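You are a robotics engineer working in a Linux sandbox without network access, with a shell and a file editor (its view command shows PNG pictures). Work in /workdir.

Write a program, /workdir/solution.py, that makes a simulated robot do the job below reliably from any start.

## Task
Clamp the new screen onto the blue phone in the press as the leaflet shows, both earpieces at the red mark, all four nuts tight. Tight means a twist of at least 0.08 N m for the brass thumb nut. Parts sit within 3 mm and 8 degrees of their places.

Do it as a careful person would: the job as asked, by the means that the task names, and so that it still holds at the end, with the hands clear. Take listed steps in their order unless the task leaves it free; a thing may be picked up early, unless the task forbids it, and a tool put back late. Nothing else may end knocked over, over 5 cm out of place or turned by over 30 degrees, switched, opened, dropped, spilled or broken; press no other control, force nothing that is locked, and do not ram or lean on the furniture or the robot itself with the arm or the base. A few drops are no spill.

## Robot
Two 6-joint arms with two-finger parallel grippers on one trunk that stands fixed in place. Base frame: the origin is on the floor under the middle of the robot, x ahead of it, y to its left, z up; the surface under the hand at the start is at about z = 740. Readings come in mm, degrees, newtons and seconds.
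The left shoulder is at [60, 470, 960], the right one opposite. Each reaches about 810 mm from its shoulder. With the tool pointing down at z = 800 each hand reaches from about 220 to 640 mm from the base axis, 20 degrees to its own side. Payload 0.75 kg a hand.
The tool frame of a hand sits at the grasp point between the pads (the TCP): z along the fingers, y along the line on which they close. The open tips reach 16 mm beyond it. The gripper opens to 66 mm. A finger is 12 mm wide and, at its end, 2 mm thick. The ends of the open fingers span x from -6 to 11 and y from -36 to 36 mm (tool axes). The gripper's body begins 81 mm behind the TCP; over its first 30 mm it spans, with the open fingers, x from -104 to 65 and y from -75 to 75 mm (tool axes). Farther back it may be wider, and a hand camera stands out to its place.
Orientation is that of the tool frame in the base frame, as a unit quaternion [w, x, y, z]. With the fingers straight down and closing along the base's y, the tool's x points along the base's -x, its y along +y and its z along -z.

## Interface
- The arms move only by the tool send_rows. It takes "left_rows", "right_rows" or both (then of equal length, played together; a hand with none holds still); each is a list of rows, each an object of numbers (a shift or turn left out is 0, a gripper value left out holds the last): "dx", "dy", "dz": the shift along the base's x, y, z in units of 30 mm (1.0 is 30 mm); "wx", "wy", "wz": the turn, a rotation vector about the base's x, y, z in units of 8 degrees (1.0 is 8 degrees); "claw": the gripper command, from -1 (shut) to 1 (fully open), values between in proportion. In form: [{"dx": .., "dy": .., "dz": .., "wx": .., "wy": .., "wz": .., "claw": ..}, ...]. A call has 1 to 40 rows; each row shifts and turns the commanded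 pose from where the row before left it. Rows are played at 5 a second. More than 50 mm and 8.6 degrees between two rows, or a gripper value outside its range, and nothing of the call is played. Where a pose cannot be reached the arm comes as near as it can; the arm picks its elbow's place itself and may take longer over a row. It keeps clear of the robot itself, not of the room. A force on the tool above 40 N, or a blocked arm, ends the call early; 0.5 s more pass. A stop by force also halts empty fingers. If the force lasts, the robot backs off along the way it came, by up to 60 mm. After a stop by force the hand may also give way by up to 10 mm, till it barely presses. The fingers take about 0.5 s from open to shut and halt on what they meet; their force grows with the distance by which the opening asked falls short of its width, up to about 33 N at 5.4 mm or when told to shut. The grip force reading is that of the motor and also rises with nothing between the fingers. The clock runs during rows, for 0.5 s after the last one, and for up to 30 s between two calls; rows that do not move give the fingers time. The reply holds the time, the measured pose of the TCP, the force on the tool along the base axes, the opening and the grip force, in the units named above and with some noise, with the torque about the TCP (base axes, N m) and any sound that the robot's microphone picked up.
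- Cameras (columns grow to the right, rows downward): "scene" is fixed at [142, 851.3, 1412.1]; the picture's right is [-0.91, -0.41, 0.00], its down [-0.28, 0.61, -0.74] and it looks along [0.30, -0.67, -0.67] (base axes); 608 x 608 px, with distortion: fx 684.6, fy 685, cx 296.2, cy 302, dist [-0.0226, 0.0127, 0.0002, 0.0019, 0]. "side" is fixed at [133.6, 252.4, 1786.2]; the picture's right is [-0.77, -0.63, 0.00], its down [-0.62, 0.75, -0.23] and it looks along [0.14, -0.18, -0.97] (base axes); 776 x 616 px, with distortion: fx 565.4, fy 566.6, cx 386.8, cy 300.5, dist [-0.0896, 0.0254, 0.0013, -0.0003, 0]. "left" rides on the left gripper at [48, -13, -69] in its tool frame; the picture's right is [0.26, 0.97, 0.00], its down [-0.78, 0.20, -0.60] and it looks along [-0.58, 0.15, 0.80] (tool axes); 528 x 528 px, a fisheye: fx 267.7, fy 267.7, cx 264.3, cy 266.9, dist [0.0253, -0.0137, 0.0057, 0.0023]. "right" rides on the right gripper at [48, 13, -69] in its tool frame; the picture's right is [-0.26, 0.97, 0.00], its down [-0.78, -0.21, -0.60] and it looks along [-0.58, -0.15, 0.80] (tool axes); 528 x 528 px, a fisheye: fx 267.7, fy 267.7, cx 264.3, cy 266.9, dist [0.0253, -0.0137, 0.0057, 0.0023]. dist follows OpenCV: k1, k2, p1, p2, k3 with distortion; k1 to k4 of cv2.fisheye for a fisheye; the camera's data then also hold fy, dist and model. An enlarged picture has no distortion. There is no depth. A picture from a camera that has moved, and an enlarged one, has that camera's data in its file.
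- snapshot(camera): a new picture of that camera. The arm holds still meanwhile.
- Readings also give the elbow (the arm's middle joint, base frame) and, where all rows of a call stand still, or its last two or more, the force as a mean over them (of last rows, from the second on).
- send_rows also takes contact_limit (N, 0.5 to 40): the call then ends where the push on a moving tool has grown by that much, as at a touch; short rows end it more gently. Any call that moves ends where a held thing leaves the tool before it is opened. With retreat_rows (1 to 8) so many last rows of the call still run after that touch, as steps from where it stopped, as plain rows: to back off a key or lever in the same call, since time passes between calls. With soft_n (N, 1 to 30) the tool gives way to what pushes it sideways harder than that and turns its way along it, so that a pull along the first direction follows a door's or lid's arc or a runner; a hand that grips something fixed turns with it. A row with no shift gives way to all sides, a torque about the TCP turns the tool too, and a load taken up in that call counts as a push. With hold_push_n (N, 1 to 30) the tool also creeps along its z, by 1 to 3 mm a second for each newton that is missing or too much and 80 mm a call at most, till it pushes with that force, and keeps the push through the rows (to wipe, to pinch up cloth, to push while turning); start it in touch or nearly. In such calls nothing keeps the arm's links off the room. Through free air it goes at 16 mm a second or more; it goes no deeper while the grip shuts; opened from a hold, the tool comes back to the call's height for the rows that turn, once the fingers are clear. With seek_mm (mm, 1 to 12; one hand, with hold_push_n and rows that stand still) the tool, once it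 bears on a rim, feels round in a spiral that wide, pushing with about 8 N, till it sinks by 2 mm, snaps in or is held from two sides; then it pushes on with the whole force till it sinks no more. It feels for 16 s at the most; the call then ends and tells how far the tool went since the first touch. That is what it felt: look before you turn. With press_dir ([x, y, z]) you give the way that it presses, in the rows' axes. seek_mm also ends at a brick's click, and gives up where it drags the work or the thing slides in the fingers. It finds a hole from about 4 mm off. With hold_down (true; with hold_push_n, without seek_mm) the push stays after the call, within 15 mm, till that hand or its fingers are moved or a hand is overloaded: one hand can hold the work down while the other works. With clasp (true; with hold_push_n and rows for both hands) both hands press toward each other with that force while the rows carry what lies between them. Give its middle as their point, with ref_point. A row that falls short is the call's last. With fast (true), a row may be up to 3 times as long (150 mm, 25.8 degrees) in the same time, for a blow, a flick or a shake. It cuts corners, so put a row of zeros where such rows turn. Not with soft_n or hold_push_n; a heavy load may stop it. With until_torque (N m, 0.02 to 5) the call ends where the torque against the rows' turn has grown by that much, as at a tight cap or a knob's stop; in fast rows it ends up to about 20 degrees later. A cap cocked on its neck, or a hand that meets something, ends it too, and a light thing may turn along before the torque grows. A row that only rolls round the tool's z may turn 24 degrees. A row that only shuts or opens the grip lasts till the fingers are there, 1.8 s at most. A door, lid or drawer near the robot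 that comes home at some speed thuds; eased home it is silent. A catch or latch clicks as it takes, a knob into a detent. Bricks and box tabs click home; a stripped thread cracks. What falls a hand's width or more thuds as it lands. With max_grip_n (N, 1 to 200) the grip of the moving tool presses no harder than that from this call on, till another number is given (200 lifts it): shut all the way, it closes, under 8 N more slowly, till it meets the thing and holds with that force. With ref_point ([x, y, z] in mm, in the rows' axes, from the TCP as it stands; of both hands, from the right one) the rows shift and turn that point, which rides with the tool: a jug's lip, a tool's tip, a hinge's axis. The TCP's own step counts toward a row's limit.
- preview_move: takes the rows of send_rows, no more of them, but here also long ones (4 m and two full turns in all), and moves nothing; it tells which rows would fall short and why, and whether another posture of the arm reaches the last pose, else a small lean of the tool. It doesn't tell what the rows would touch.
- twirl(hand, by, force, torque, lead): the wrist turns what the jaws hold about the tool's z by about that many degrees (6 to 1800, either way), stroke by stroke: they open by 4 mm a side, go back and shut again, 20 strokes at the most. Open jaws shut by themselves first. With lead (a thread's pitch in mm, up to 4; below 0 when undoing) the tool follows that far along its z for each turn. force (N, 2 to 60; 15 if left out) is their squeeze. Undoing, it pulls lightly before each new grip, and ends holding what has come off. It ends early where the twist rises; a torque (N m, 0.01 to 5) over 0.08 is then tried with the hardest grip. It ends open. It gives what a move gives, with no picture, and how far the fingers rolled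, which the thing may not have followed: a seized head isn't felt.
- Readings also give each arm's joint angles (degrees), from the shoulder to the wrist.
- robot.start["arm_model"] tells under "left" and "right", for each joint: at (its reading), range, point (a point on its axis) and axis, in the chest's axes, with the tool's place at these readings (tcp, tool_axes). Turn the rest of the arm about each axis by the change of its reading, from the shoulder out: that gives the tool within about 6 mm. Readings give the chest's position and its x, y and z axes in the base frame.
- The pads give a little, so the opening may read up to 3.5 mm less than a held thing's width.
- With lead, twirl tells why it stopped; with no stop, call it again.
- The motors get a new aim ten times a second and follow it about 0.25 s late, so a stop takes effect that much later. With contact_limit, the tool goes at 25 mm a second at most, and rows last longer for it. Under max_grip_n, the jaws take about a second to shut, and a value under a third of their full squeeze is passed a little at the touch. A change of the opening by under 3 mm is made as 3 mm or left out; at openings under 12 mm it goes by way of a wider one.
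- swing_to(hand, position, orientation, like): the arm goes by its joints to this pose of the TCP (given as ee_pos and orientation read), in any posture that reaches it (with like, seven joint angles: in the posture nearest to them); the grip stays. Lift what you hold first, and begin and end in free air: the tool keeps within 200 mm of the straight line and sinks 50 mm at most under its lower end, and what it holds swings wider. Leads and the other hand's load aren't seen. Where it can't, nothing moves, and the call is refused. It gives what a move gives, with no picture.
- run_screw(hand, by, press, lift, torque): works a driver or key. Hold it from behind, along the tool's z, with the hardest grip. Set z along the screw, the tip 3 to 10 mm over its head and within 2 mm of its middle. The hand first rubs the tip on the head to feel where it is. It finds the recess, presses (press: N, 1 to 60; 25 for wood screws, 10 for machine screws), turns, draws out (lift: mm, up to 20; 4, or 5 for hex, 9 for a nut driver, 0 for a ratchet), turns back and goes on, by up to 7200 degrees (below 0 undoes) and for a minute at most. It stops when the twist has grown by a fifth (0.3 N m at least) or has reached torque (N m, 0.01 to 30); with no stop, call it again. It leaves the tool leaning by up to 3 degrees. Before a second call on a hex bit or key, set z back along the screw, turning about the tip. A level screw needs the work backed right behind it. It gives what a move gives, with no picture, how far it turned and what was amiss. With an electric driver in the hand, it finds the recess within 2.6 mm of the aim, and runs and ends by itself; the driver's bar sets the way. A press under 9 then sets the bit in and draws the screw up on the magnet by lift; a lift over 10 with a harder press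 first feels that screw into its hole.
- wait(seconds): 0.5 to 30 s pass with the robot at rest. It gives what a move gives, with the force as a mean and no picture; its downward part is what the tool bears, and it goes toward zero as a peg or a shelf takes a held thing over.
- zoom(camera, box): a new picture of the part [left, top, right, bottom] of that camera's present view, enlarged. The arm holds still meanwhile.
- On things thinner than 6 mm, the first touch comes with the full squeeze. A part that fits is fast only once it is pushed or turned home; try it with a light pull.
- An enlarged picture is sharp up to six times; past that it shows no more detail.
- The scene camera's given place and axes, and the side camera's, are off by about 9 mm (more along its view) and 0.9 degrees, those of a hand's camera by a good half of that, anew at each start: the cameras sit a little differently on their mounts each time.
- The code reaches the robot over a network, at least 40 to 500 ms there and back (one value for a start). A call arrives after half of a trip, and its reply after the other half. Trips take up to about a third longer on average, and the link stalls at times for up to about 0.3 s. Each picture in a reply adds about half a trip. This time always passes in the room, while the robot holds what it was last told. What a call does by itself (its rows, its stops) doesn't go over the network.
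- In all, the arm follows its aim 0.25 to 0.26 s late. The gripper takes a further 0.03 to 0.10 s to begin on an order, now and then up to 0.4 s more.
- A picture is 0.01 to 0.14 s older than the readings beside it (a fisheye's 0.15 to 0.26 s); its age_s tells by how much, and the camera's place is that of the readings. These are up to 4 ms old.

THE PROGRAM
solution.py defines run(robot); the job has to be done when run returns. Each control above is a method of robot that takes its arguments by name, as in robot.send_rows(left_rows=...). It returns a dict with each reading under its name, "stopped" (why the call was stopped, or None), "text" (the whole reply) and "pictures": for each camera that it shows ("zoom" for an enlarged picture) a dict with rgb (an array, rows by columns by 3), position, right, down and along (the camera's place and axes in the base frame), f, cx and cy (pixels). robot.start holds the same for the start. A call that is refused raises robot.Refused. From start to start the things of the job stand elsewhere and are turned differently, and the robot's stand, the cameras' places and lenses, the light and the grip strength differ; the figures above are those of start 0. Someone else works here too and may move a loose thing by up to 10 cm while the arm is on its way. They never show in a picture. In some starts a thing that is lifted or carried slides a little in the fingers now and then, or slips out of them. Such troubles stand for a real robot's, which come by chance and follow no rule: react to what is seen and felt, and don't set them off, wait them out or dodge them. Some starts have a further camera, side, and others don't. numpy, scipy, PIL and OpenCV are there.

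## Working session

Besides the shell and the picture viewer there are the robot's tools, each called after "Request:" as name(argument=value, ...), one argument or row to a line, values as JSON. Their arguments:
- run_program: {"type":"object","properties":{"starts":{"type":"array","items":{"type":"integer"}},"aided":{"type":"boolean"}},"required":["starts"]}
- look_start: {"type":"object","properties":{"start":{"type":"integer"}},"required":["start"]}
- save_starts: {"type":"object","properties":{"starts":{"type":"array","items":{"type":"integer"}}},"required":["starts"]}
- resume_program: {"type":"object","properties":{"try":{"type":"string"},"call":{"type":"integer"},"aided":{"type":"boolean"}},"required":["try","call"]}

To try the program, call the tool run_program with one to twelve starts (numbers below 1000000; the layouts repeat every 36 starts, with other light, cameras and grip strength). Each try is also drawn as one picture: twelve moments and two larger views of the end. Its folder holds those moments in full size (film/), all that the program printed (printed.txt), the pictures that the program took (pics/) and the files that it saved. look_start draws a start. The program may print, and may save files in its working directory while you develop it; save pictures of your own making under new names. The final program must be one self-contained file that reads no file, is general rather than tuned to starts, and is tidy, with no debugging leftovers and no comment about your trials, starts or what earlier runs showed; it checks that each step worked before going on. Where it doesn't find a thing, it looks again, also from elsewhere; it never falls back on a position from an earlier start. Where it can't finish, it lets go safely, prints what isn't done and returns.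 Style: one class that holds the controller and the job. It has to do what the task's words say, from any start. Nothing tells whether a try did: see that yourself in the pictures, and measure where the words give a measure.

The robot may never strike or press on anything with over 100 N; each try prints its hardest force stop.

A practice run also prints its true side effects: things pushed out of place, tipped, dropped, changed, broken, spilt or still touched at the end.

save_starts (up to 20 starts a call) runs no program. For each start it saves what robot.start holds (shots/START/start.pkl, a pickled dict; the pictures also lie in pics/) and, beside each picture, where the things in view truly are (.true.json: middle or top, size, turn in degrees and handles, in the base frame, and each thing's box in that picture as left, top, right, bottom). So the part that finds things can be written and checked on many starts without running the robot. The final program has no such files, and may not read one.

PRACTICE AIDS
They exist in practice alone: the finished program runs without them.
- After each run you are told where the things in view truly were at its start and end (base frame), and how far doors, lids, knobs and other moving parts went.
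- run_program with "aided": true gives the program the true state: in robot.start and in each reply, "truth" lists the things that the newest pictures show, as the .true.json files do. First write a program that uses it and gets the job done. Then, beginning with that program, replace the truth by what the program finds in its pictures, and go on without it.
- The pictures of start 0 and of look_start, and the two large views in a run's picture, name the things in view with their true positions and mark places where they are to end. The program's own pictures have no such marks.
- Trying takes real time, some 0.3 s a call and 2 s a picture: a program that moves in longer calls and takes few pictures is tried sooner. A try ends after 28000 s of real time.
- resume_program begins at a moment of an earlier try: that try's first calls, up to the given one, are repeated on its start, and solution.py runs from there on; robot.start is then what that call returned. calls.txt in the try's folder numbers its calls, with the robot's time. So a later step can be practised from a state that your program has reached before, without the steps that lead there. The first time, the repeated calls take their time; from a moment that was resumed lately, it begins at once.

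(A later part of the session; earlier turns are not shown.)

```bash
cd /workdir; cat src/e_plan.py src/g_job.py
```

```text
    # ------------------------------------------------------------------ planning

    def table(self):
        """The cells of the grid that are known to be table."""
        known = cv2.morphologyEx(np.uint8(self.bare), cv2.MORPH_CLOSE, np.ones((3, 3)))
        return cv2.morphologyEx(known, cv2.MORPH_OPEN, np.ones((7, 7))) > 0

    def clearance(self, thing, pose, grip):
        """How far the hand, open for a thing at this pose, stays from the table and all that stands round it."""
        points, room = hand_points(min(WIDEST, thing.kind.width + 14)), 9.0
        margins = 0.07 * (TIP - points[:, 2]) - 3
        points = carry(pose @ grip, points)
        if (points[:, 2] < TABLE + margins).any():
            return 0.0
        points[:, 2] = np.maximum(points[:, 2], 6 + (underside(thing.kind, pose) if thing.kind.rests else pose[2, 3]))
        for other in [self.press, *self.trays, *self.things]:
            if other is not thing and apart(other.pose, pose) < 220:
                local = carry(inv(other.pose), points)
                for body in other.kind.shape:
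                    near = local[((local > body.points.min(0) - 9) & (local < body.points.max(0) + 9)).all(1)]
                    if body.opaque and len(near):
                        room = min(room, (near @ body.planes[:, :3].T + body.planes[:, 3]).max(1).min())
        return room

    def upright(self, kind):
        return {(hand, grip): grip.cost for hand in self.hands for grip in kind.grips if not grip.lean}

    def holds(self, thing, pose, ways=None, lifting=False):
        """The cost of each way, a hand and a grip, in which a thing can be lifted from a pose or laid there."""
        costs = {}
        for hand, grip in product(self.hands, thing.kind.grips) if ways is None else ways:
            held, tool = (pose, grip.pose) if lifting else (shift(z=max(0, -grip.tips)) @ pose, grip.laid)
            if all(self.reaches(hand, shift(z=z) @ held @ tool, 5) for z in (0, 50)):
                room, joints = self.clearance(thing, held, tool), joints_for(hand.side, held @ tool)
                strain = max(0, 45 - joints[2]) + max(0, 35 - joints[4]) + max(0, abs(joints[5]) - 140) / 3
                doubt = 30 * lifting * max(0, self.failures[thing.kind.name, hand, grip.style] - 1)
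                if room > 1:
                    costs[hand, grip] = grip.cost + 5 * max(0, 6 - room) + strain + doubt
        return costs

    def lifts(self, thing, pose):
        """The cost of each way to lift a thing, however it lies."""
        grips = list(turning_grips(thing.kind, pose)) if tumbled(thing.kind, pose) else thing.kind.grips
        return self.holds(thing, pose, product(self.hands, grips), lifting=True)

    def free_places(self, thing, near, keep_off, rest, step):
        """Poses with room for a thing, and their detours; first those near a point and well inside the table."""
        others = [self.press, *self.trays, *(other for other in self.things if other is not thing)]
        free = self.table() & ~covered(others) & ~keep_off
        cells = free & (GRID[..., 0] < self.stands[0][0, 3]) & (np.indices(free.shape) % 3 == 0).all(0)
        spots = GRID[cells]
        distances = np.linalg.norm(spots[:, :2] - near, axis=1) + 2 * np.maximum(0, 70 - inland(self.table())[cells])
        for k, yaw in product(np.argsort(distances), range(0, 360, step)):
            pose = level(*spots[k], yaw) @ rest
            if free[footprint(thing.kind, pose, 12)].all():
                yield pose, distances[k] - distances.min()

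    def rightings(self, thing, keep_off):
        """Moves that stand a tumbled part upright, or else lay it where it can be turned further."""
        first, moves = self.lifts(thing, thing.pose), []
        for way in sorted(first, key=first.get)[:6]:
            hand, grip = way
            places = islice(self.free_places(thing, (350, -200 * SIDE[hand.side]), keep_off, grip.rest, 30), 0, 1500, 5)
            options = ((pose, cost) for pose, _ in places for cost in self.holds(thing, pose, [way]).values())
            for pose, cost in islice(options, 16):
                later = min(self.lifts(thing, pose).values(), default=400)
                moves.append(Record(step=self.lay_aside, thing=thing, way=way, goal=pose,
                                    cost=first[way] + cost + later))
        return moves

    def stopovers(self, thing, onward, keep_off=np.False_):
        """Moves that lay a thing on the table, where it can be taken up again in one of the onward ways."""
        def varied(costs):
            best = {(way[0], way[1].style): way for way in sorted(costs, key=costs.get, reverse=True)}
            return {way: costs[way] for way in best.values()}

        if tumbled(thing.kind, thing.pose):
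            return self.rightings(thing, keep_off)
        first, onward, moves = varied(self.lifts(thing, thing.pose)), varied(onward), []
        one_arm = {hand for hand, _ in first} & {hand for hand, _ in onward}
        near, step = thing.pose[:2, 3] if one_arm else (150, 0), 30 if thing.kind.symmetry else 360
        for pose, detour in self.free_places(thing, near, keep_off, np.eye(4), step) if first else ():
            later = [cost + onward[way] for way, cost in self.holds(thing, pose, onward, lifting=True).items()]
            moves += [Record(step=self.lay_aside, thing=thing, way=way, goal=pose,
                             cost=40 + cost + first[way] + min(later) + detour / 20)
                      for way, cost in (self.holds(thing, pose, first) if later else {}).items()]
            if len(moves) > 300:
                break
        return moves

    def in_the_way(self, area):
        return [thing for thing in self.things if thing.slot is None and area[footprint(thing.kind, thing.pose)].any()]

    def moves_out_of(self, area, spared=None):
        """Moves that take a loose thing out of an area of the table."""
        keep_off = cv2.dilate(np.uint8(area), np.ones((9, 9))) > 0
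        choices = (self.stopovers(thing, self.upright(thing.kind), keep_off) for thing in self.in_the_way(area)
                   if thing is not spared)
        return next(filter(None, choices), [])

    def make_room(self, thing, onward):
        """Moves that let the hand get at a thing, and clear a place for its stopover."""
        hemmed = footprint(thing.kind, thing.pose, 45) & (not self.lifts(thing, thing.pose))
        everything = self.things
        self.things = [other for other in everything if other is thing or other.slot is not None or other.kind in FLATS]
        areas = [footprint(thing.kind, move.goal, 35) | hemmed for move in self.stopovers(thing, onward)]
        self.things = everything
        return self.moves_out_of(min(areas, key=lambda area: len(self.in_the_way(area))), thing) if areas else []

    def free_slots(self, kind):
        taken = [thing.slot for thing in self.things if thing.kind is kind and thing.slot is not None]
        return [slot for place in places(kind) for slot in place if all(apart(slot, other) > 20 for other in taken)]

    def nudges(self, thing):
        """Moves that push a flat part into its slot, if it leans on the stops there with one long edge."""
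        moves = []
        for slot in self.free_slots(thing.kind):
            goal = self.press.pose @ slot
            along, across, _, roll, _, yaw = twist(inv(goal) @ thing.pose)
            if abs(along) < 8 and abs(across) < 20 and 15 < abs(roll) < 45 and abs(yaw) < 12:
                for (hand, grip), cost in self.holds(thing, goal).items():
                    tool = inv(thing.pose) @ goal @ shift(0, across, 4 - grip.tips) @ grip.laid
                    doubt = 60 * self.failures[thing.kind.name, hand, None]
                    moves.append(Record(step=self.nudge, thing=thing, goal=slot, cost=cost + doubt,
                                        way=(hand, Record(pose=tool, tips=-28, style=None))))
        return moves

    def plan(self, kind):
        """The best next move for getting one more thing of a kind into the press."""
        slots = self.free_slots(kind)
        loose = [thing for thing in self.things if thing.kind is kind and thing.slot is None]
        ways = self.upright(kind) if kind is NUT else None
        ends = [self.holds(loose[0], self.press.pose @ slot, ways) for slot in slots]
        onward = {way: min(end.get(way, 999) for end in ends) for way in set().union(*ends)}
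        fallen, moves = [thing for thing in loose if tumbled(kind, thing.pose)], []
        loose = fallen or loose
        for thing in () if fallen else loose:
            starts = self.holds(thing, thing.pose, onward, lifting=True)
            choice = len({hand for hand, _ in starts})
            moves += [Record(step=self.fit_in, thing=thing, way=way, goal=slot,
                             cost=starts[way] + end[way] + 10 * choice)
                      for slot, end in zip(slots, ends) for way in starts.keys() & end]
        moves += self.nudges(loose[0]) if kind in FLATS else []
        for (search_for, bearable), thing in product(((self.stopovers, 85), (self.make_room, 900)), loose):
            if onward and all(move.cost > bearable for move in moves):
                moves += search_for(thing, onward)
        if not moves:
            raise Trouble(f'there is no way to get the {kind.name} into the press')
        return min(moves, key=lambda move: move.cost)

    def awkwardness(self, pose):
        """How badly the arms would have to stretch, for the nuts and the flat parts, with the press at a pose."""
        def stretch(point, shoulder):
            return np.hypot(*(point - shoulder)[:2]) - 570

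        cost = 0.0
        for post in carry(pose, layers((POST * CORNERS, 0))):
            beyond = min(stretch(post, shoulder) for shoulder in SHOULDER.values())
            cost += 0.5 * max(0, beyond) + 3 * max(0, beyond - 12)
        for thing in self.things:
            if thing.kind in (PHONE, SCREEN) and thing.slot is None:
                wrist = carry(pose, [(36 if thing.kind is PHONE else 64) * -np.sign(pose[0, 0]), 0, 0])
                cost += np.interp(stretch(wrist, SHOULDER['left' if thing.pose[1, 3] > pose[1, 3] else 'right']),
                                  [0, 12, 28, 200], [0, 5, 40, 70])
        return cost

    def displacement(self, pose):
        """How badly the press at a pose is out of its own place."""
        away, turned = apart(pose, self.stands[0]), abs(wrap(heading(pose) - heading(self.stands[0])))
        return away / 4 + 3 * max(0, away - 36) + 3 * max(0, turned - 18)

    def hitches(self, handles):
        """The points of the press at which it can be pulled by these things, each with its ways to take hold."""
        found = {}
        for thing in handles:
            local = inv(self.press.pose) @ thing.pose
            for grip in thing.kind.grips:
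                if grip.lean < 25 and self.clearance(thing, thing.pose, grip.pose) > 2:
                    ways = found.setdefault(tuple(carry(local, grip.point) * [1, 1, 0]), [])
                    ways += [Record(hand=hand, thing=thing, grip=grip, tool=local @ grip.pose) for hand in self.hands]
        return found

    def plan_pulls(self, handles, badness):
        """The series of pulls at these things that lessens the badness of the press's pose at the least cost."""
        room, hitches = inland(self.table() & ~covered(self.trays)), self.hitches(handles)
        rim = layers((np.vstack([rect(88, 68), rect(88, 23), rect(30, 68)]), 0))

        def crowding(pose):
            cells = np.clip(np.rint((carry(pose, rim) - GRID[0, 0])[:, :2] / CELL), 0, np.array(room.shape) - 1)
            turned = abs(wrap(heading(pose) - heading(self.stands[0])))
            return 2 * np.maximum(0, 12 - room[tuple(np.int32(cells.T))]).sum() + max(0, turned - 15)

        def manned(option):
            first, last = option.path[0], option.path[-1]
            for way in sorted(hitches[option.hitch], key=lambda way: (
                    way.grip.cost + 40 * abs((first @ way.tool)[:2, 0] @ option.direction), way.hand.side)):
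                tools = (shift(z=z) @ pose @ way.tool for pose in (first, last) for z in (0, 50))
                if all(self.reaches(way.hand, tool, 15) for tool in tools):
                    option.pulls = [*option.pulls, Record(path=option.path, **vars(way))]
                    return True
            return False

        best = Record(pulls=[], path=[self.press.pose], spent=0.0, cost=badness(self.press.pose))
        beam = [best]
        for _ in range(4):
            options = []
            for before, hitch, direction, length in product(beam, hitches, disc(1, count=16), (20, 40, 65)):
                path = tow(before.path[-1], np.array(hitch), length * direction)
                tighter = max(map(crowding, path[1::2] + path[-1:])) - crowding(path[0])
                spent = before.spent + 8 + length / 30 + max(0, tighter)
                options.append(Record(pulls=before.pulls, hitch=hitch, direction=direction, path=path,
                                      spent=spent, cost=spent + badness(path[-1])))
            beam = list(islice(filter(manned, sorted(options, key=lambda option: option.cost)), 10))
            best = min([best, *beam], key=lambda option: option.cost)
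        return best.pulls

    # ------------------------------------------------------------------ the job

    def aim_at(self, hand, slot):
        """Where a slot is as seen from close by, so that the arm's errors cancel."""
        others, pic = self.load(self.press.pose) + [hand.held] * bool(hand.held), self.look(hand)
        near, far = (self.measure(hand, pic, PRESS.shape, self.press.pose, [error, error, 1.5, 0.5, 0.5, error / 3],
                                  others, error) for error in (4, 9))
        seen = far if far.share > near.share + 0.15 else near
        if seen.share < 0.35:
            raise Trouble('the press is not where it was')
        self.note_press(seen.place)
        return level(*seen.place[:3, 3], heading(seen.place)) @ slot

    def insert(self, hand, slot):
        """Put the held thing into its slot in the press, and see that it stays there."""
        thing, kind = hand.held, hand.held.kind
        entry = (PEG_TOP if kind is STOP else STOP.height + 12 if kind in FLATS else POST_TOP) - slot[2, 3]
        self.travel(hand, self.press.pose @ shift(z=entry + 14) @ slot @ inv(hand.hold), still=2)
        self.check_hold(hand, 4)
        goal = self.aim_at(hand, slot)
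        if self.clearance(thing, self.press.pose @ shift(z=self.overhang(hand)) @ slot, inv(hand.hold)) < -1:
            raise Trouble(f'the {kind.name} sits askew in the fingers')
        if kind in FLATS:
            self.lay_in(hand, goal)
        else:
            self.slip_on(hand, goal, entry)
        self.let_go(hand)
        if not self.sits_in(hand, thing, slot, goal):
            raise Trouble(f'the {kind.name} is not in its place')

    def sits_in(self, hand, thing, slot, goal):
        """Tell whether a thing is seen in a slot, which lies at goal as this camera sees it; if so, note it."""
        before, thing.pose = thing.pose, goal
        seated = (self.locate(hand, thing) and thing.pose[2, 3] < goal[2, 3] + 3
                  and apart(thing.pose, goal) < (2.5 if thing.kind in FLATS else 5))
        thing.pose, thing.slot = (self.press.pose @ slot, slot) if seated else (before, None)
        return seated

    def fit_in(self, hand, thing, grip, slot):
        self.pick(hand, thing, grip)
        self.insert(hand, slot)

    def lay_aside(self, hand, thing, grip, goal):
        fallen = tumbled(thing.kind, thing.pose)
        self.pick(hand, thing, grip)
        tool = goal @ (grip.laid if fallen else inv(hand.hold))
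        self.set_down(hand, shift(z=TABLE - min(underside(thing.kind, tool @ hand.hold), (tool @ TIPS)[2, 3])) @ tool)
        thing.pose = goal
        if fallen:
            self.find_again(thing, goal)

    def nudge(self, hand, thing, grip, slot):
        """Push a flat part off the stops with one of the open fingers, and give it room to drop between them."""
        self.straddle(hand, thing, grip)
        goal, start = self.aim_at(hand, slot), self.tool(hand)
        across = -carry(inv(goal), thing.pose[:3, 3])[1]
        pushes = across + 11 * np.sign(across), across - 2 * np.sign(across)
        self.go(hand, *(shift(*push * goal[:3, 1]) @ start for push in pushes), speed=3, touching=True)
        self.let_go(hand)
        if not self.sits_in(hand, thing, slot, goal):
            raise Trouble(f'the {thing.kind.name} is not in its place')

    def get_clear(self, hand):
        """Put back what the hand still holds, or else just let go."""
        self.relax(hand)
        if hand.held and self.opening(hand) > hand.held.kind.width - 4:
            self.set_down(hand, shift(z=2) @ hand.origin)
        else:
            self.let_go(hand)

    def recover(self, hand, thing):
        """Get clear after trouble, and find the press and the thing again."""
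        held = hand.held
        self.get_clear(hand)
        last_seen = self.tool(hand) if held else thing.pose
        self.set_jaws(hand, WIDEST)
        self.find_press(hand)
        if thing is self.press:
            return
        if thing.slot is not None and self.sits_in(hand, thing, thing.slot, self.aim_at(hand, thing.slot)):
            return
        found = self.find_again(thing, last_seen)
        for slot in self.free_slots(found.kind):
            miss = twist(inv(self.press.pose @ slot) @ found.pose) / [2.5, 2.5, 3, 3, 3, 4]
            if np.abs(miss[:2]).max() < 5 and tilt(found.pose) < 30 if found.kind is NUT else np.abs(miss).max() < 1:
                self.find_press(hand)
                self.sits_in(hand, found, slot, self.aim_at(hand, slot))
                return

    def attempt(self, step, hand, thing, *arguments):
        """Take a step in which a hand works on a thing; tell whether it has worked."""
        try:
            step(hand, thing, *arguments)
            return True
        except Trouble as trouble:
            print(f'{trouble}; looking again')
        try:
            self.recover(hand, thing)
        except Trouble as trouble:
            print(f'{trouble}; looking again')
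            self.recover(hand, thing)
        return False

    def make(self, move):
        hand, grip = move.way
        if not self.attempt(move.step, hand, move.thing, grip, move.goal):
            self.failures[move.thing.kind.name, hand, grip.style] += 1

    def all_of(self, kind):
        return [thing for thing in self.things if thing.kind is kind]

    def fit_all(self, kind):
        """Get all things of a kind into the press."""
        for _ in range(10 * kind.count):
            if all(thing.slot is not None for thing in self.all_of(kind)):
                return
            self.make(self.plan(kind))
        raise Trouble(f'the {kind.name} cannot be fitted')

    def tighten(self, hand, nut, grip):
        self.straddle(hand, nut, grip)
        self.run_down(hand, nut)
        self.relax(hand)
        self.let_go(hand)
        nut.slot = level(*nut.slot[:2, 3], THREAD_END)
        nut.pose = self.press.pose @ nut.slot

    def loose_nuts(self):
        return [nut for nut in self.all_of(NUT) if nut.slot[2, 3] > THREAD_END]

    def tighten_all(self):
        for attempt in range(10):
            self.fit_all(NUT)
            if not self.loose_nuts():
                return
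            nut = self.loose_nuts()[attempt % len(self.loose_nuts())]
            costs = self.holds(nut, nut.pose, self.upright(NUT))
            if costs:
                hand, grip = min(costs, key=costs.get)
                self.attempt(self.tighten, hand, nut, grip)
        raise Trouble('not all nuts are tight')

    def tug(self, hand, press, pull):
        self.straddle(hand, pull.thing, pull.grip)
        self.grasp(hand, pull.thing.kind)
        self.pull(hand, pull.path)
        self.let_go(hand)
        self.find_press(hand)

    def shift_press(self, handles, badness):
        """Pull the press by these handles till its place is good enough, clearing its way first."""
        for _ in range(16):
            pulls = self.plan_pulls(handles, badness)
            if not pulls:
                return
            area = np.any([footprint(PRESS, pose, 15) for pull in pulls for pose in pull.path[1:]], axis=0)
            moves = self.moves_out_of(area)
            if moves:
                self.make(min(moves, key=lambda move: move.cost))
            else:
                self.attempt(self.tug, pulls[0].hand, self.press, pulls[0])

    def prepare(self):
        """Calibrate both arms on the press, find the parts, and bring the press within reach."""
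        for hand in self.hands:
            self.sync(hand)
        for hand in reversed(self.hands):
            self.call_on(hand)
            self.study_press(hand, 6)
        self.find_parts()
        self.shift_press([self.press], self.awkwardness)
        for hand in self.hands if apart(self.press.pose, self.stands[0]) > 80 else ():
            self.call_on(hand)
            self.study_press(hand, 3)

    def steps(self):
        return [('finding the press and the parts', self.prepare),
                *((f'fitting the {kind.name}' + 's' * (kind.count > 1), partial(self.fit_all, kind))
                  for kind in (STOP, *FLATS, BAR, NUT)),
                ('tightening the nuts', self.tighten_all),
                ('putting the press back', lambda: self.shift_press(self.all_of(BAR), self.displacement))]

    def work(self):
        steps = self.steps()
        try:
            while steps:
                steps[0][1]()
                steps.pop(0)
            print('The screen is clamped onto the phone, and all four nuts are tight.')
        except (Trouble, self.robot.Refused) as trouble:
            print(f"Stopped because {trouble}. Not done: {', '.join(name for name, _ in steps)}.")
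        for hand in self.hands:
            with suppress(Trouble, self.robot.Refused):
                if hand.held or self.tool(hand)[2, 3] < PRESS_TOP + POST_TOP + TIP + 10:
                    self.get_clear(hand)
                self.park(hand)


def run(robot):
    ScreenJob(robot).work()
```

```bash
cd /workdir; cat src/f_handle.py src/b_control.py
```

```text
    # ------------------------------------------------------------------ handling

    def neighbours(self, thing, pose):
        """The things that may hide a part of one at this pose."""
        return [other for other in [self.press, *self.things] if other is not thing
                and apart(other.pose, pose) < (45 if other.kind.rests and thing.kind.rests else 110)]

    def picture_of(self, hand, kind, pose, margin):
        if kind is STOP or kind is NUT:
            return self.close_up(hand, carry(pose, kind.points), margin)
        return self.look(hand)

    def locate(self, hand, thing, error=5.0):
        """Look for a thing near where it is believed to lie; tell whether it is there."""
        kind, pic = thing.kind, self.picture_of(hand, thing.kind, thing.pose, 10 + 2 * error)
        on_table = underside(kind, thing.pose) < TABLE + 0.01
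        loose = [1, 0.4, 0.4] if tilt(thing.pose) < 0.01 else [2, 2, 2] if on_table else [6, 6, 6]
        seen = self.measure(hand, pic, shape_at(kind, thing.pose), thing.pose, [error, error, *loose, error],
                            self.neighbours(thing, thing.pose), error)
        if seen.share < (0.35 if kind is PRESS else 0.5):
            return False
        thing.pose = seen.place if tilt(seen.place) > 3 else level(*seen.place[:3, 3], heading(seen.place))
        return True

    def held_at(self, hand):
        return self.tool(hand) @ hand.hold

    def check_hold(self, hand, error=2.0):
        """Measure how the held thing sits in the fingers."""
        kind, guess = hand.held.kind, self.held_at(hand)
        pic, fits = self.picture_of(hand, kind, guess, 30), {}
        for doubt in error, 1, 9:
            lean = 0.7 if kind is NUT and doubt < 9 else 1.5 * doubt
            spread = [doubt, 1.5, doubt, 1, lean, 1] if kind in FLATS else [doubt, doubt, doubt, lean, lean, doubt]
            seen = self.measure(hand, pic, shape_at(kind, hand.held.pose), guess, spread, span=1.5 * doubt)
            fits[seen] = seen.share - 0.02 * doubt
            if doubt == error and seen.share > 0.75:
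                break
        seen = max(fits, key=fits.get)
        if seen.share < (0.25 if kind is PLATE else 0.5) or self.opening(hand) < kind.width - 4:
            raise Trouble(f'the {kind.name} has slipped')
        hand.hold = hand.mount @ seen.pose
        hand.held.pose = self.held_at(hand)

    def straddle(self, hand, thing, grip):
        """Find a thing from close above, and bring the open fingers down round it."""
        kind = thing.kind
        self.call_on(hand)
        self.set_jaws(hand, WIDEST)
        self.travel(hand, shift(z=40) @ thing.pose @ grip.pose, still=2)
        if not self.locate(hand, thing):
            raise Trouble(f'the {kind.name} is not where it was')
        if kind.width + 14 < WIDEST:
            self.set_jaws(hand, kind.width + 14)
        goal = thing.pose @ grip.pose
        above = shift(z=kind.height + 4 - grip.tips) @ goal
        self.go(hand, above)
        self.settle(hand, above @ TIPS, TIPS, across=1.5, up=3, yaw=1.5, lean=1.5, tries=5)
        if np.linalg.norm(gap(self.tool(hand), above)[:3]) > 12:
            raise Trouble(f'the {hand.side} hand does not get down to the {kind.name}')
        self.go(hand, goal, speed=10)
        self.settle(hand, goal @ TIPS, TIPS, across=1.0, up=1.2, yaw=0.8, tries=6)
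        if kind.height - grip.tips < 4:
            self.lower(hand, TIPS, 2.5)

    def grasp(self, hand, kind):
        self.shut_jaws(hand, 14 if kind in (GREEN_PAD, BEZEL, SCREEN, YELLOW_PAD) else 200)
        if not -4 < self.opening(hand) - kind.width < (5 if kind is STOP else 2):
            raise Trouble(f'the fingers have missed the {kind.name}')

    def pick(self, hand, thing, grip):
        self.straddle(hand, thing, grip)
        self.grasp(hand, thing.kind)
        hand.held, hand.origin = thing, self.tool(hand)
        hold = inv(hand.origin @ TIPS) @ thing.pose
        hand.hold = TIPS @ turn(*np.degrees(hold[1, 2] * np.cross([0, 1, 0], hold[:3, 2]))) @ hold
        self.go(hand, shift(z=35) @ hand.origin, speed=10, still=2)
        self.check_hold(hand, 3)

    def steer(self, hand, *poses, speed=4):
        """Move the held thing through these poses, also where it touches."""
        self.go(hand, *(pose @ inv(hand.hold) for pose in poses), speed=speed, touching=True)

    def let_go(self, hand):
        """Open the fingers a little, and rise straight up."""
        self.set_jaws(hand, self.opening(hand) + 10)
        hand.held = None
        self.go(hand, self.within_reach(hand, shift(z=50) @ self.tool(hand)), speed=15, still=2)

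    def set_down(self, hand, tool):
        """Leave the held thing where the tool is at this pose; it comes to rest between the fingers."""
        self.travel(hand, shift(z=20) @ tool)
        self.go(hand, tool, speed=5, touching=True)
        self.relax(hand)
        self.set_jaws(hand, self.opening(hand) + 5)
        self.play(hand, [{}] * 6)
        self.let_go(hand)

    def overhang(self, hand):
        """How far the fingertips reach below the held thing."""
        return max(0.0, -(inv(hand.hold) @ TIPS)[2, 3])

    def height(self, hand, slot):
        return self.held_at(hand)[2, 3] - slot[2, 3]

    def wiggle(self, hand, radius, sink=0.0):
        """Let the aim of the held thing circle and sink."""
        arc = np.linspace(0, 4 * np.pi, 13)
        swell = radius * np.sin(arc / 4)
        path = np.c_[swell * np.cos(arc), swell * np.sin(arc), -sink * arc / arc[-1]]
        self.ease(hand, hand.hold, *np.diff(path, axis=0), speed=5)

    def slip_on(self, hand, slot, entry):
        """Lower the held thing over the pegs or posts whose tips stand entry above its slot."""
        sunk, loose = max(entry - 4, 1.9), 1 if hand.held.kind is NUT else 2
        for attempt in range(8):
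            above = shift(*0.2 * attempt * np.array([np.cos(2.4 * attempt), np.sin(2.4 * attempt)]), entry + 3.5) @ slot
            self.go(hand, shift(z=8) @ above @ inv(hand.hold), above @ inv(hand.hold), speed=6)
            self.settle(hand, above, hand.hold, 0.6, 1.5, 0.5 if hand.held.kind.symmetry else 9)
            self.lower(hand, hand.hold, self.height(hand, slot) - entry + min(8, entry + 1))
            if self.height(hand, slot) > sunk:
                self.ease(hand, hand.hold, (*gap(self.held_at(hand), slot)[:2], 0))
                self.wiggle(hand, 2 + loose / 2, 2)
            if self.height(hand, slot) < sunk:
                self.wiggle(hand, 1, self.height(hand, slot) + loose)
            self.check_hold(hand)
            held = self.held_at(hand)
            if self.height(hand, slot) < sunk and apart(held, slot) < 4 and tilt(held) < 4.5 * loose:
                return
        raise Trouble(f'the {hand.held.kind.name} does not go on')

    def dip(self, hand, slot, rim):
        """Dip one long edge of the held part between the stops, slide it to them, lower it and level it."""
        inward, side = np.sign(carry(inv(slot), SHOULDER[hand.side])[:2])
        edge, first, bottom = shift(y=29 * side), min(4, rim), rim - self.overhang(hand)

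        def dipped(y, depth, roll):
            return slot @ shift(0.3 * inward, side * y, rim - depth) @ turn(x=-side * roll) @ inv(edge)

        self.go(hand, *(dipped(19, depth, 12) @ inv(hand.hold) for depth in (-20, -6)), speed=8)
        self.settle(hand, dipped(19, -6, 12) @ edge, hand.hold @ edge, 0.8, 2, 0.5)
        self.steer(hand, dipped(19, first, 12), *(dipped(30.5, first, roll) for roll in (12, 8, 5)))
        self.settle(hand, dipped(30, first, 5) @ edge, hand.hold @ edge, 0.5, 1.5, 0.5, tries=8)
        depth = np.clip(bottom, first, 12)
        self.lower(hand, hand.hold, depth - first)
        self.steer(hand, dipped(29.5, depth, 0), dipped(29, bottom + 0.5, 0), speed=3)

    def lay_in(self, hand, slot):
        """Lay the held part between the stops; where an end stays on top of them, try again farther from it."""
        rim = self.press.pose[2, 3] + STOP.height - slot[2, 3]
        for _ in range(3):
            self.dip(hand, slot, rim)
            for _ in range(3):
                self.check_hold(hand)
                corners = carry(inv(slot) @ self.held_at(hand), layers((rect(60, 27), 0)))
                if corners[:, 2].max() < max(1.2, min(rim - 2, self.overhang(hand) + 5)):
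                    return
                away = -unit(corners[:, 2] @ np.sign(corners[:, :2]))
                self.ease(hand, hand.hold, (*gap(self.held_at(hand), slot @ shift(*2 * away))[:2], 0))
                self.wiggle(hand, 2.5, 1)
            self.check_hold(hand)
            self.steer(hand, shift(z=rim + 8) @ self.held_at(hand))
            slot = slot @ shift(*1.2 * away)
        raise Trouble(f'the {hand.held.kind.name} does not go between the stops')

    def wound(self, hand):
        """How far the wrist is rolled clockwise."""
        return SIDE[hand.side] * hand.aim[5]

    def spin(self, hand, nut):
        """Give a gripped nut that is still far from its seat a whole stroke at once, leaning on it lightly."""
        left = nut.slot[2, 3] - THREAD_END - PITCH * STROKE / 180
        self.lower(hand, TIPS, 2)
        try:
            self.roll(hand, STROKE - self.wound(hand), until_torque=0.05)
        except Trouble:
            left = PITCH
        nut.slot = level(*nut.slot[:2, 3], THREAD_END + left)

    def knurl(self, hand, nut):
        """The angle at which the teeth of the gripped nut stand in the fingers."""
        pic = self.picture_of(hand, NUT, nut.pose, 15)
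        seen = self.measure(hand, pic, NUT.shape, nut.pose, [2, 2, 1, 0.5, 0.5, 1], span=2)
        centred = inv(hand.mount) @ shift(*(hand.mount @ seen.pose)[:3, 3]) @ DOWN
        rings = [layers((disc(radius, count=360), NUT.height)) for radius in (10.3, 11.3, 11.6, 11.9)]
        colours = sample(pic['image'], project(pic, carry(centred, rings)))
        notches = np.linalg.norm(colours[1:] - colours[0], axis=2).sum(0)
        return np.angle(np.fft.rfft(notches)[TEETH], deg=True) / TEETH

    def wrench(self, hand, nut, friction):
        """Turn the gripped nut in steps; it is tight once it resists and stays behind the hardest grip."""
        twists, step, angle = [], SMALL_STEP, self.knurl(hand, nut)
        while self.wound(hand) < STROKE - 8 and self.opening(hand) > NUT.width - 2.5:
            felt = self.roll(hand, step, still=1) - friction
            before, angle = angle, self.knurl(hand, nut)
            behind = (before - angle) % (360 / TEETH)
            twists = twists + [felt] if step == SMALL_STEP and abs(behind - step) < 1.8 else []
            step = SMALL_STEP if abs(wrap(behind, 360 / TEETH)) > 1.8 or felt > 1.5 * TIGHT else BIG_STEP
            if len(twists) >= 3 and np.mean(twists[-3:]) > TIGHT:
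                return True
        return False

    def centre(self, hand, nut, across):
        """Bring the tool's axis onto that of the straddled nut."""
        foot = self.tool(hand) @ shift(z=TIP + 3)
        self.settle(hand, shift(*gap(foot, nut.pose)[:3]) @ foot, shift(z=TIP + 3), across, 1.5, 5, 2, 4)

    def run_down(self, hand, nut):
        """Screw the straddled nut down till it is tight; the back strokes show the wrist's own friction."""
        friction = []
        for _ in range(12):
            self.set_jaws(hand, NUT.width + 24)
            self.centre(hand, nut, 3)
            friction.append(self.roll(hand, -STROKE - self.wound(hand)))
            if not self.locate(hand, nut, 3):
                raise Trouble('the nut is not on its post')
            self.centre(hand, nut, 0.8)
            self.grasp(hand, NUT)
            if nut.slot[2, 3] > THREAD_END + 1.3 * PITCH:
                self.spin(hand, nut)
            elif self.wrench(hand, nut, np.median(friction)) and nut.pose[2, 3] < PRESS_TOP + THREAD_END + 3.5:
                return
            self.relax(hand)
        raise Trouble('the nut does not get tight')

    def pull(self, hand, path):
        """Drag the gripped press along a path, with a limited force that slants upward to ease the friction."""
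        start, slack, done = self.tool(hand), hand.slack.copy(), 0
        tools, last = [pose @ inv(path[0]) @ start for pose in path], len(path) - 1
        step = gap(start, tools[-1])[:3] / last
        force, limit = 5 * unit(step[:2]), 14
        try:
            for ahead in range(2 * last + 10):
                goal = tools[int(np.clip(min(done + 1.6, 1 + ahead / 2), 1, last))]
                miss = gap(self.tool(hand), goal)
                force += 0.2 * miss[:2]
                force *= min(1, limit / np.linalg.norm(force))
                lift = 0.85 * np.linalg.norm(force) + miss[2]
                hand.slack = slack + GIVE * (np.r_[force, lift] @ self.rates(hand, TIPS)[:3])
                self.go(hand, goal, speed=10, touching=True)
                limit = np.clip(limit + (27 - np.linalg.norm(self.now[hand.side + '_force'])) / 2, 2, 14)
                done = gap(start, self.tool(hand))[:3] @ step / (step @ step)
                if done > last - 0.4:
                    break
        finally:
            hand.slack = slack
            nearest = int(np.clip(done + 0.5, 0, last))
            self.stands.append(shift(*gap(tools[nearest], self.tool(hand))[:2]) @ path[nearest])
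        self.go(hand, shift(z=start[2, 3] - self.tool(hand)[2, 3]) @ self.tool(hand), speed=10, touching=True)

class ScreenJob:
    """Controls the two arms and does the job."""

    def __init__(self, robot):
        self.robot = robot
        self.now = robot.start
        self.hands = [Record(side=side, aim=None, slack=np.zeros(6), friction=FRICTION.copy(), offsets=np.zeros(6),
                             mount=MOUNT[side], lens=None, cast=None, held=None, hold=None, origin=None)
                      for side in SIDE]
        self.things = []
        self.trays = []
        self.bare = np.zeros(GRID.shape[:2], bool)
        self.press = Record(kind=PRESS, pose=level(0, 0, PRESS_TOP))
        self.stands = []
        self.sightings = []
        self.failures = Counter()

    # ------------------------------------------------------------------ moving

    def joints(self, hand):
        """The true joint angles, from the readings of the joints and of the tool."""
        coarse = np.array(self.now[hand.side + '_joint angles'])[[0, 1, 3, 4, 5, 6]]
        read = shift(*self.now[hand.side + '_ee_pos'])
        read[:3, :3] = Rotation.from_quat(np.roll(self.now[hand.side + '_orientation'], -1)).as_matrix()
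        pose, rates = chain(hand.side, coarse)
        finer = np.linalg.lstsq(np.vstack([rates, 1.2 * np.eye(6)]), np.r_[gap(pose, read), np.zeros(6)], rcond=None)
        return coarse + finer[0] + hand.offsets

    def tool(self, hand):
        return chain(hand.side, self.joints(hand))[0]

    def opening(self, hand):
        return self.now[hand.side + '_width']

    def reaches(self, hand, pose, spare=0.0):
        """Whether a pose lies within the joints' ranges and keeps the hand off the robot's cross beam."""
        joints = joints_for(hand.side, pose) - hand.offsets
        if (joints < LOWEST + spare).any() or (joints > HIGHEST - spare / 4).any():
            return False
        if pose[0, 3] > BEAM_FRONT + 220:
            return True
        x, _, z = carry(chain(hand.side, joints)[0], np.vstack([hand_points(WIDEST), WRIST])).T
        return not ((x < BEAM_FRONT + spare) & (z < BEAM_TOP + spare)).any()

    @staticmethod
    def aim_for(hand, joints, ways=0.0, urge=0.0):
        """The aim that carries the arm at these joint angles, and moves each joint its way against friction."""
        upper, fore = np.sin(np.radians([joints[1] + 11, joints[1] + joints[2]]))
        sag = np.array([0, -0.62 * (upper + fore), -0.55 * fore, 0, 0, 0])
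        return joints - hand.offsets + sag + hand.slack + (hand.friction + 0.55 * np.abs(sag) + urge) * ways

    def sync(self, hand):
        """Tell the arm its aim outright, in free air: rows only shift it, and it drifts under load."""
        aim = self.aim_for(hand, self.joints(hand)) if hand.aim is None else hand.aim
        pose = chain(hand.side, aim)[0]
        try:
            self.now = self.robot.swing_to(
                hand=hand.side, position=pose[:3, 3].tolist(), like=np.insert(aim, 2, 0).tolist(),
                orientation=np.roll(Rotation.from_matrix(pose[:3, :3]).as_quat(), 1).tolist())
        except self.robot.Refused:
            pass
        hand.aim = aim

    def play(self, hand, rows, **options):
        for first in range(0, len(rows), 40):
            self.now = self.robot.send_rows(**{hand.side + '_rows': rows[first:first + 40]}, **options)
            if self.now['stopped']:
                hand.aim = self.joints(hand) - hand.offsets
                raise Trouble(f"the {hand.side} arm was stopped: {self.now['stopped']}")

    def rows_to(self, hand, aim, speed):
        """Rows that take the wrist straight to a new aim."""
        start, end = chain(hand.side, hand.aim)[0], chain(hand.side, aim)[0]
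        swing = np.degrees(np.arccos(min(1, start[:3, 2] @ end[:3, 2])))
        count = 1 + int(max(np.linalg.norm(end[:3, 3] - start[:3, 3]) / speed, swing / 8))
        while True:
            poses = [start]
            for share in np.arange(1, count) / count:
                axis = unit(start[:3, 2] + share * (end[:3, 2] - start[:3, 2]))
                wrist = (1 - share) * carry(start, [0, 0, -HAND]) + share * carry(end, [0, 0, -HAND])
                joints = joints_for(hand.side, shift(*wrist + HAND * axis) @ pointing(axis))
                joints[5] = hand.aim[5] + share * (aim[5] - hand.aim[5])
                poses.append(chain(hand.side, joints)[0])
            steps = np.array([gap(a, b) for a, b in zip(poses, poses[1:] + [end])])
            excess = (np.linalg.norm(steps.reshape(-1, 2, 3), axis=2) / [48, 8.4]).max()
            if excess <= 1:
                break
            count = max(count + 1, int(count * excess))
            if count > 200:
                raise Trouble(f'the {hand.side} arm finds no smooth way')
        hand.aim = aim
        return [dict(zip(('dx', 'dy', 'dz', 'wx', 'wy', 'wz'), (step / [30, 30, 30, 8, 8, 8]).tolist()))
                for step in steps]

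    def drive(self, hand, waypoints, speed, free=True, still=0, urge=0.0):
        """Move through joint angles. A joint that is not free keeps its aim, so that friction holds it."""
        rows, last = [], self.joints(hand)
        for joints in waypoints:
            for stage in (joints,) if rows else (last, joints):
                aim = self.aim_for(hand, stage, np.clip((joints - last) / 0.03, -1, 1), urge)
                rows += self.rows_to(hand, np.where(free, aim, hand.aim), speed)
            last = joints
        self.play(hand, rows + [{}] * still)

    def go(self, hand, *poses, speed=25, still=0, touching=False):
        """Move through poses; from a move in free air, learn how far each joint falls short."""
        if not all(self.reaches(hand, pose, -4) for pose in poses):
            raise Trouble(f'the {hand.side} arm does not reach')
        waypoints = [self.joints(hand)] + [joints_for(hand.side, pose) for pose in poses]
        self.drive(hand, waypoints[1:], speed, still=still)
        step, short = waypoints[-1] - waypoints[-2], waypoints[-1] - self.joints(hand)
        if not touching and np.abs(short).max() < 4:
            short = (np.abs(step) > 0.8) * np.clip(short, -0.7, 0.7)
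            hand.slack += 0.2 * short
            hand.friction += 0.1 * short * np.sign(step)

    def rates(self, hand, point):
        """How fast each joint shifts and turns the frame point on the tool."""
        pose, rates = chain(hand.side, self.joints(hand))
        rates[:3] += np.radians(np.cross(rates[3:].T, pose[:3, :3] @ point[:3, 3])).T
        return rates

    def settle(self, hand, goal, point, across=1.0, up=1.5, yaw=0.8, lean=1.2, tries=12):
        """Bring the frame point on the tool within these limits of goal, by as few joints as will do."""
        limits, urge = np.array([across, across, up, lean, lean, yaw]), np.zeros(6)
        for _ in range(tries):
            joints, rates = self.joints(hand), self.rates(hand, point) / limits[:, None]
            miss = gap(self.tool(hand) @ point, goal) / limits
            if np.abs(miss).max() < 1:
                return
            for free in JOINT_SETS:
                step = np.zeros(6)
                step[free] = np.linalg.lstsq(rates[:, free], miss, rcond=None)[0]
                if np.abs(miss - rates @ step).max() < 0.7:
                    break
            self.drive(hand, [joints + step], 10, free, urge=urge)
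            stuck = (self.joints(hand) - joints) * np.sign(step) < 0.4 * np.abs(step)
            urge = np.where(free, (urge + 0.1) * stuck, urge)

    def ease(self, hand, point, *steps, speed=3):
        """Shift the aim of the frame point on the tool step by step, with shoulder and wrist alone.

        The arm is soft, so that what a step cannot go becomes a light push.
        """
        rates, rows = self.rates(hand, point), []
        for step in steps:
            change = np.zeros(6)
            change[[1, 3, 4, 5]] = np.linalg.solve(rates[np.ix_([0, 1, 2, 5], [1, 3, 4, 5])], np.r_[step, 0])
            rows += self.rows_to(hand, hand.aim + change, speed)
        self.play(hand, rows)

    def lower(self, hand, point, depth):
        """Go straight down from rest, with shoulder and wrist alone."""
        step = np.zeros(6)
        step[[1, 3, 4]] = np.linalg.solve(self.rates(hand, point)[:3, [1, 3, 4]], [0, 0, -depth])
        self.drive(hand, [self.joints(hand) + step], 3, np.abs(step) > 0.15)

    def roll(self, hand, angle, still=0, **options):
        """Turn the tool about its own axis, clockwise as seen from above; return the twist against it."""
        count, axis = int(abs(angle) / 23) + 1, chain(hand.side, hand.aim)[0][:3, 2]
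        hand.aim = hand.aim + [0, 0, 0, 0, 0, SIDE[hand.side] * angle]
        row = dict(zip(('wx', 'wy', 'wz'), (axis * angle / count / 8).tolist()))
        self.play(hand, [row] * count + [{}] * still, **options)
        return -np.sign(angle) * axis @ self.now[hand.side + '_moment']

    def relax(self, hand):
        """Stop pushing."""
        self.drive(hand, [self.joints(hand)], 25)

    def travel(self, hand, pose, still=0):
        """Go up, across above everything on the table, and down to a pose."""
        def raised(low):
            return shift(z=max(0, height - low[2, 3])) @ low

        self.sync(hand)
        here = self.tool(hand)
        height = PRESS_TOP + POST_TOP + TIP + 22
        if hand.held:
            height += 15 + 60 * np.sin(np.radians(max(tilt(here @ DOWN), tilt(pose @ DOWN))))
        route = [self.within_reach(hand, raised(here)), self.within_reach(hand, raised(pose)), pose]
        self.go(hand, *route, speed=25 if hand.held else 40, still=still)

    def within_reach(self, hand, pose):
        """The pose, leaned away from the shoulder about the TCP as far as the arm needs."""
        out = unit((pose[:3, 3] - SHOULDER[hand.side]) * [1, 1, 0])
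        for lean in range(0, 61, 2):
            leaned = pose.copy()
            leaned[:3, :3] = turn(*lean * np.cross(out, [0, 0, 1]))[:3, :3] @ pose[:3, :3]
            if self.reaches(hand, leaned):
                return leaned
        return pose

    def park(self, hand):
        home = shift(280, -400 * SIDE[hand.side], 960) @ DOWN
        if apart(self.tool(hand), home) > 30:
            self.travel(hand, home)

    def call_on(self, hand):
        """Get the other hand out of the way."""
        self.park(self.hands[hand is self.hands[0]])

    def set_jaws(self, hand, opening):
        self.play(hand, [{'claw': min(1.0, 2 * opening / WIDEST - 1)}] * 2)

    def shut_jaws(self, hand, force):
        self.play(hand, [{'claw': -1.0}] * 3, max_grip_n=force)
```

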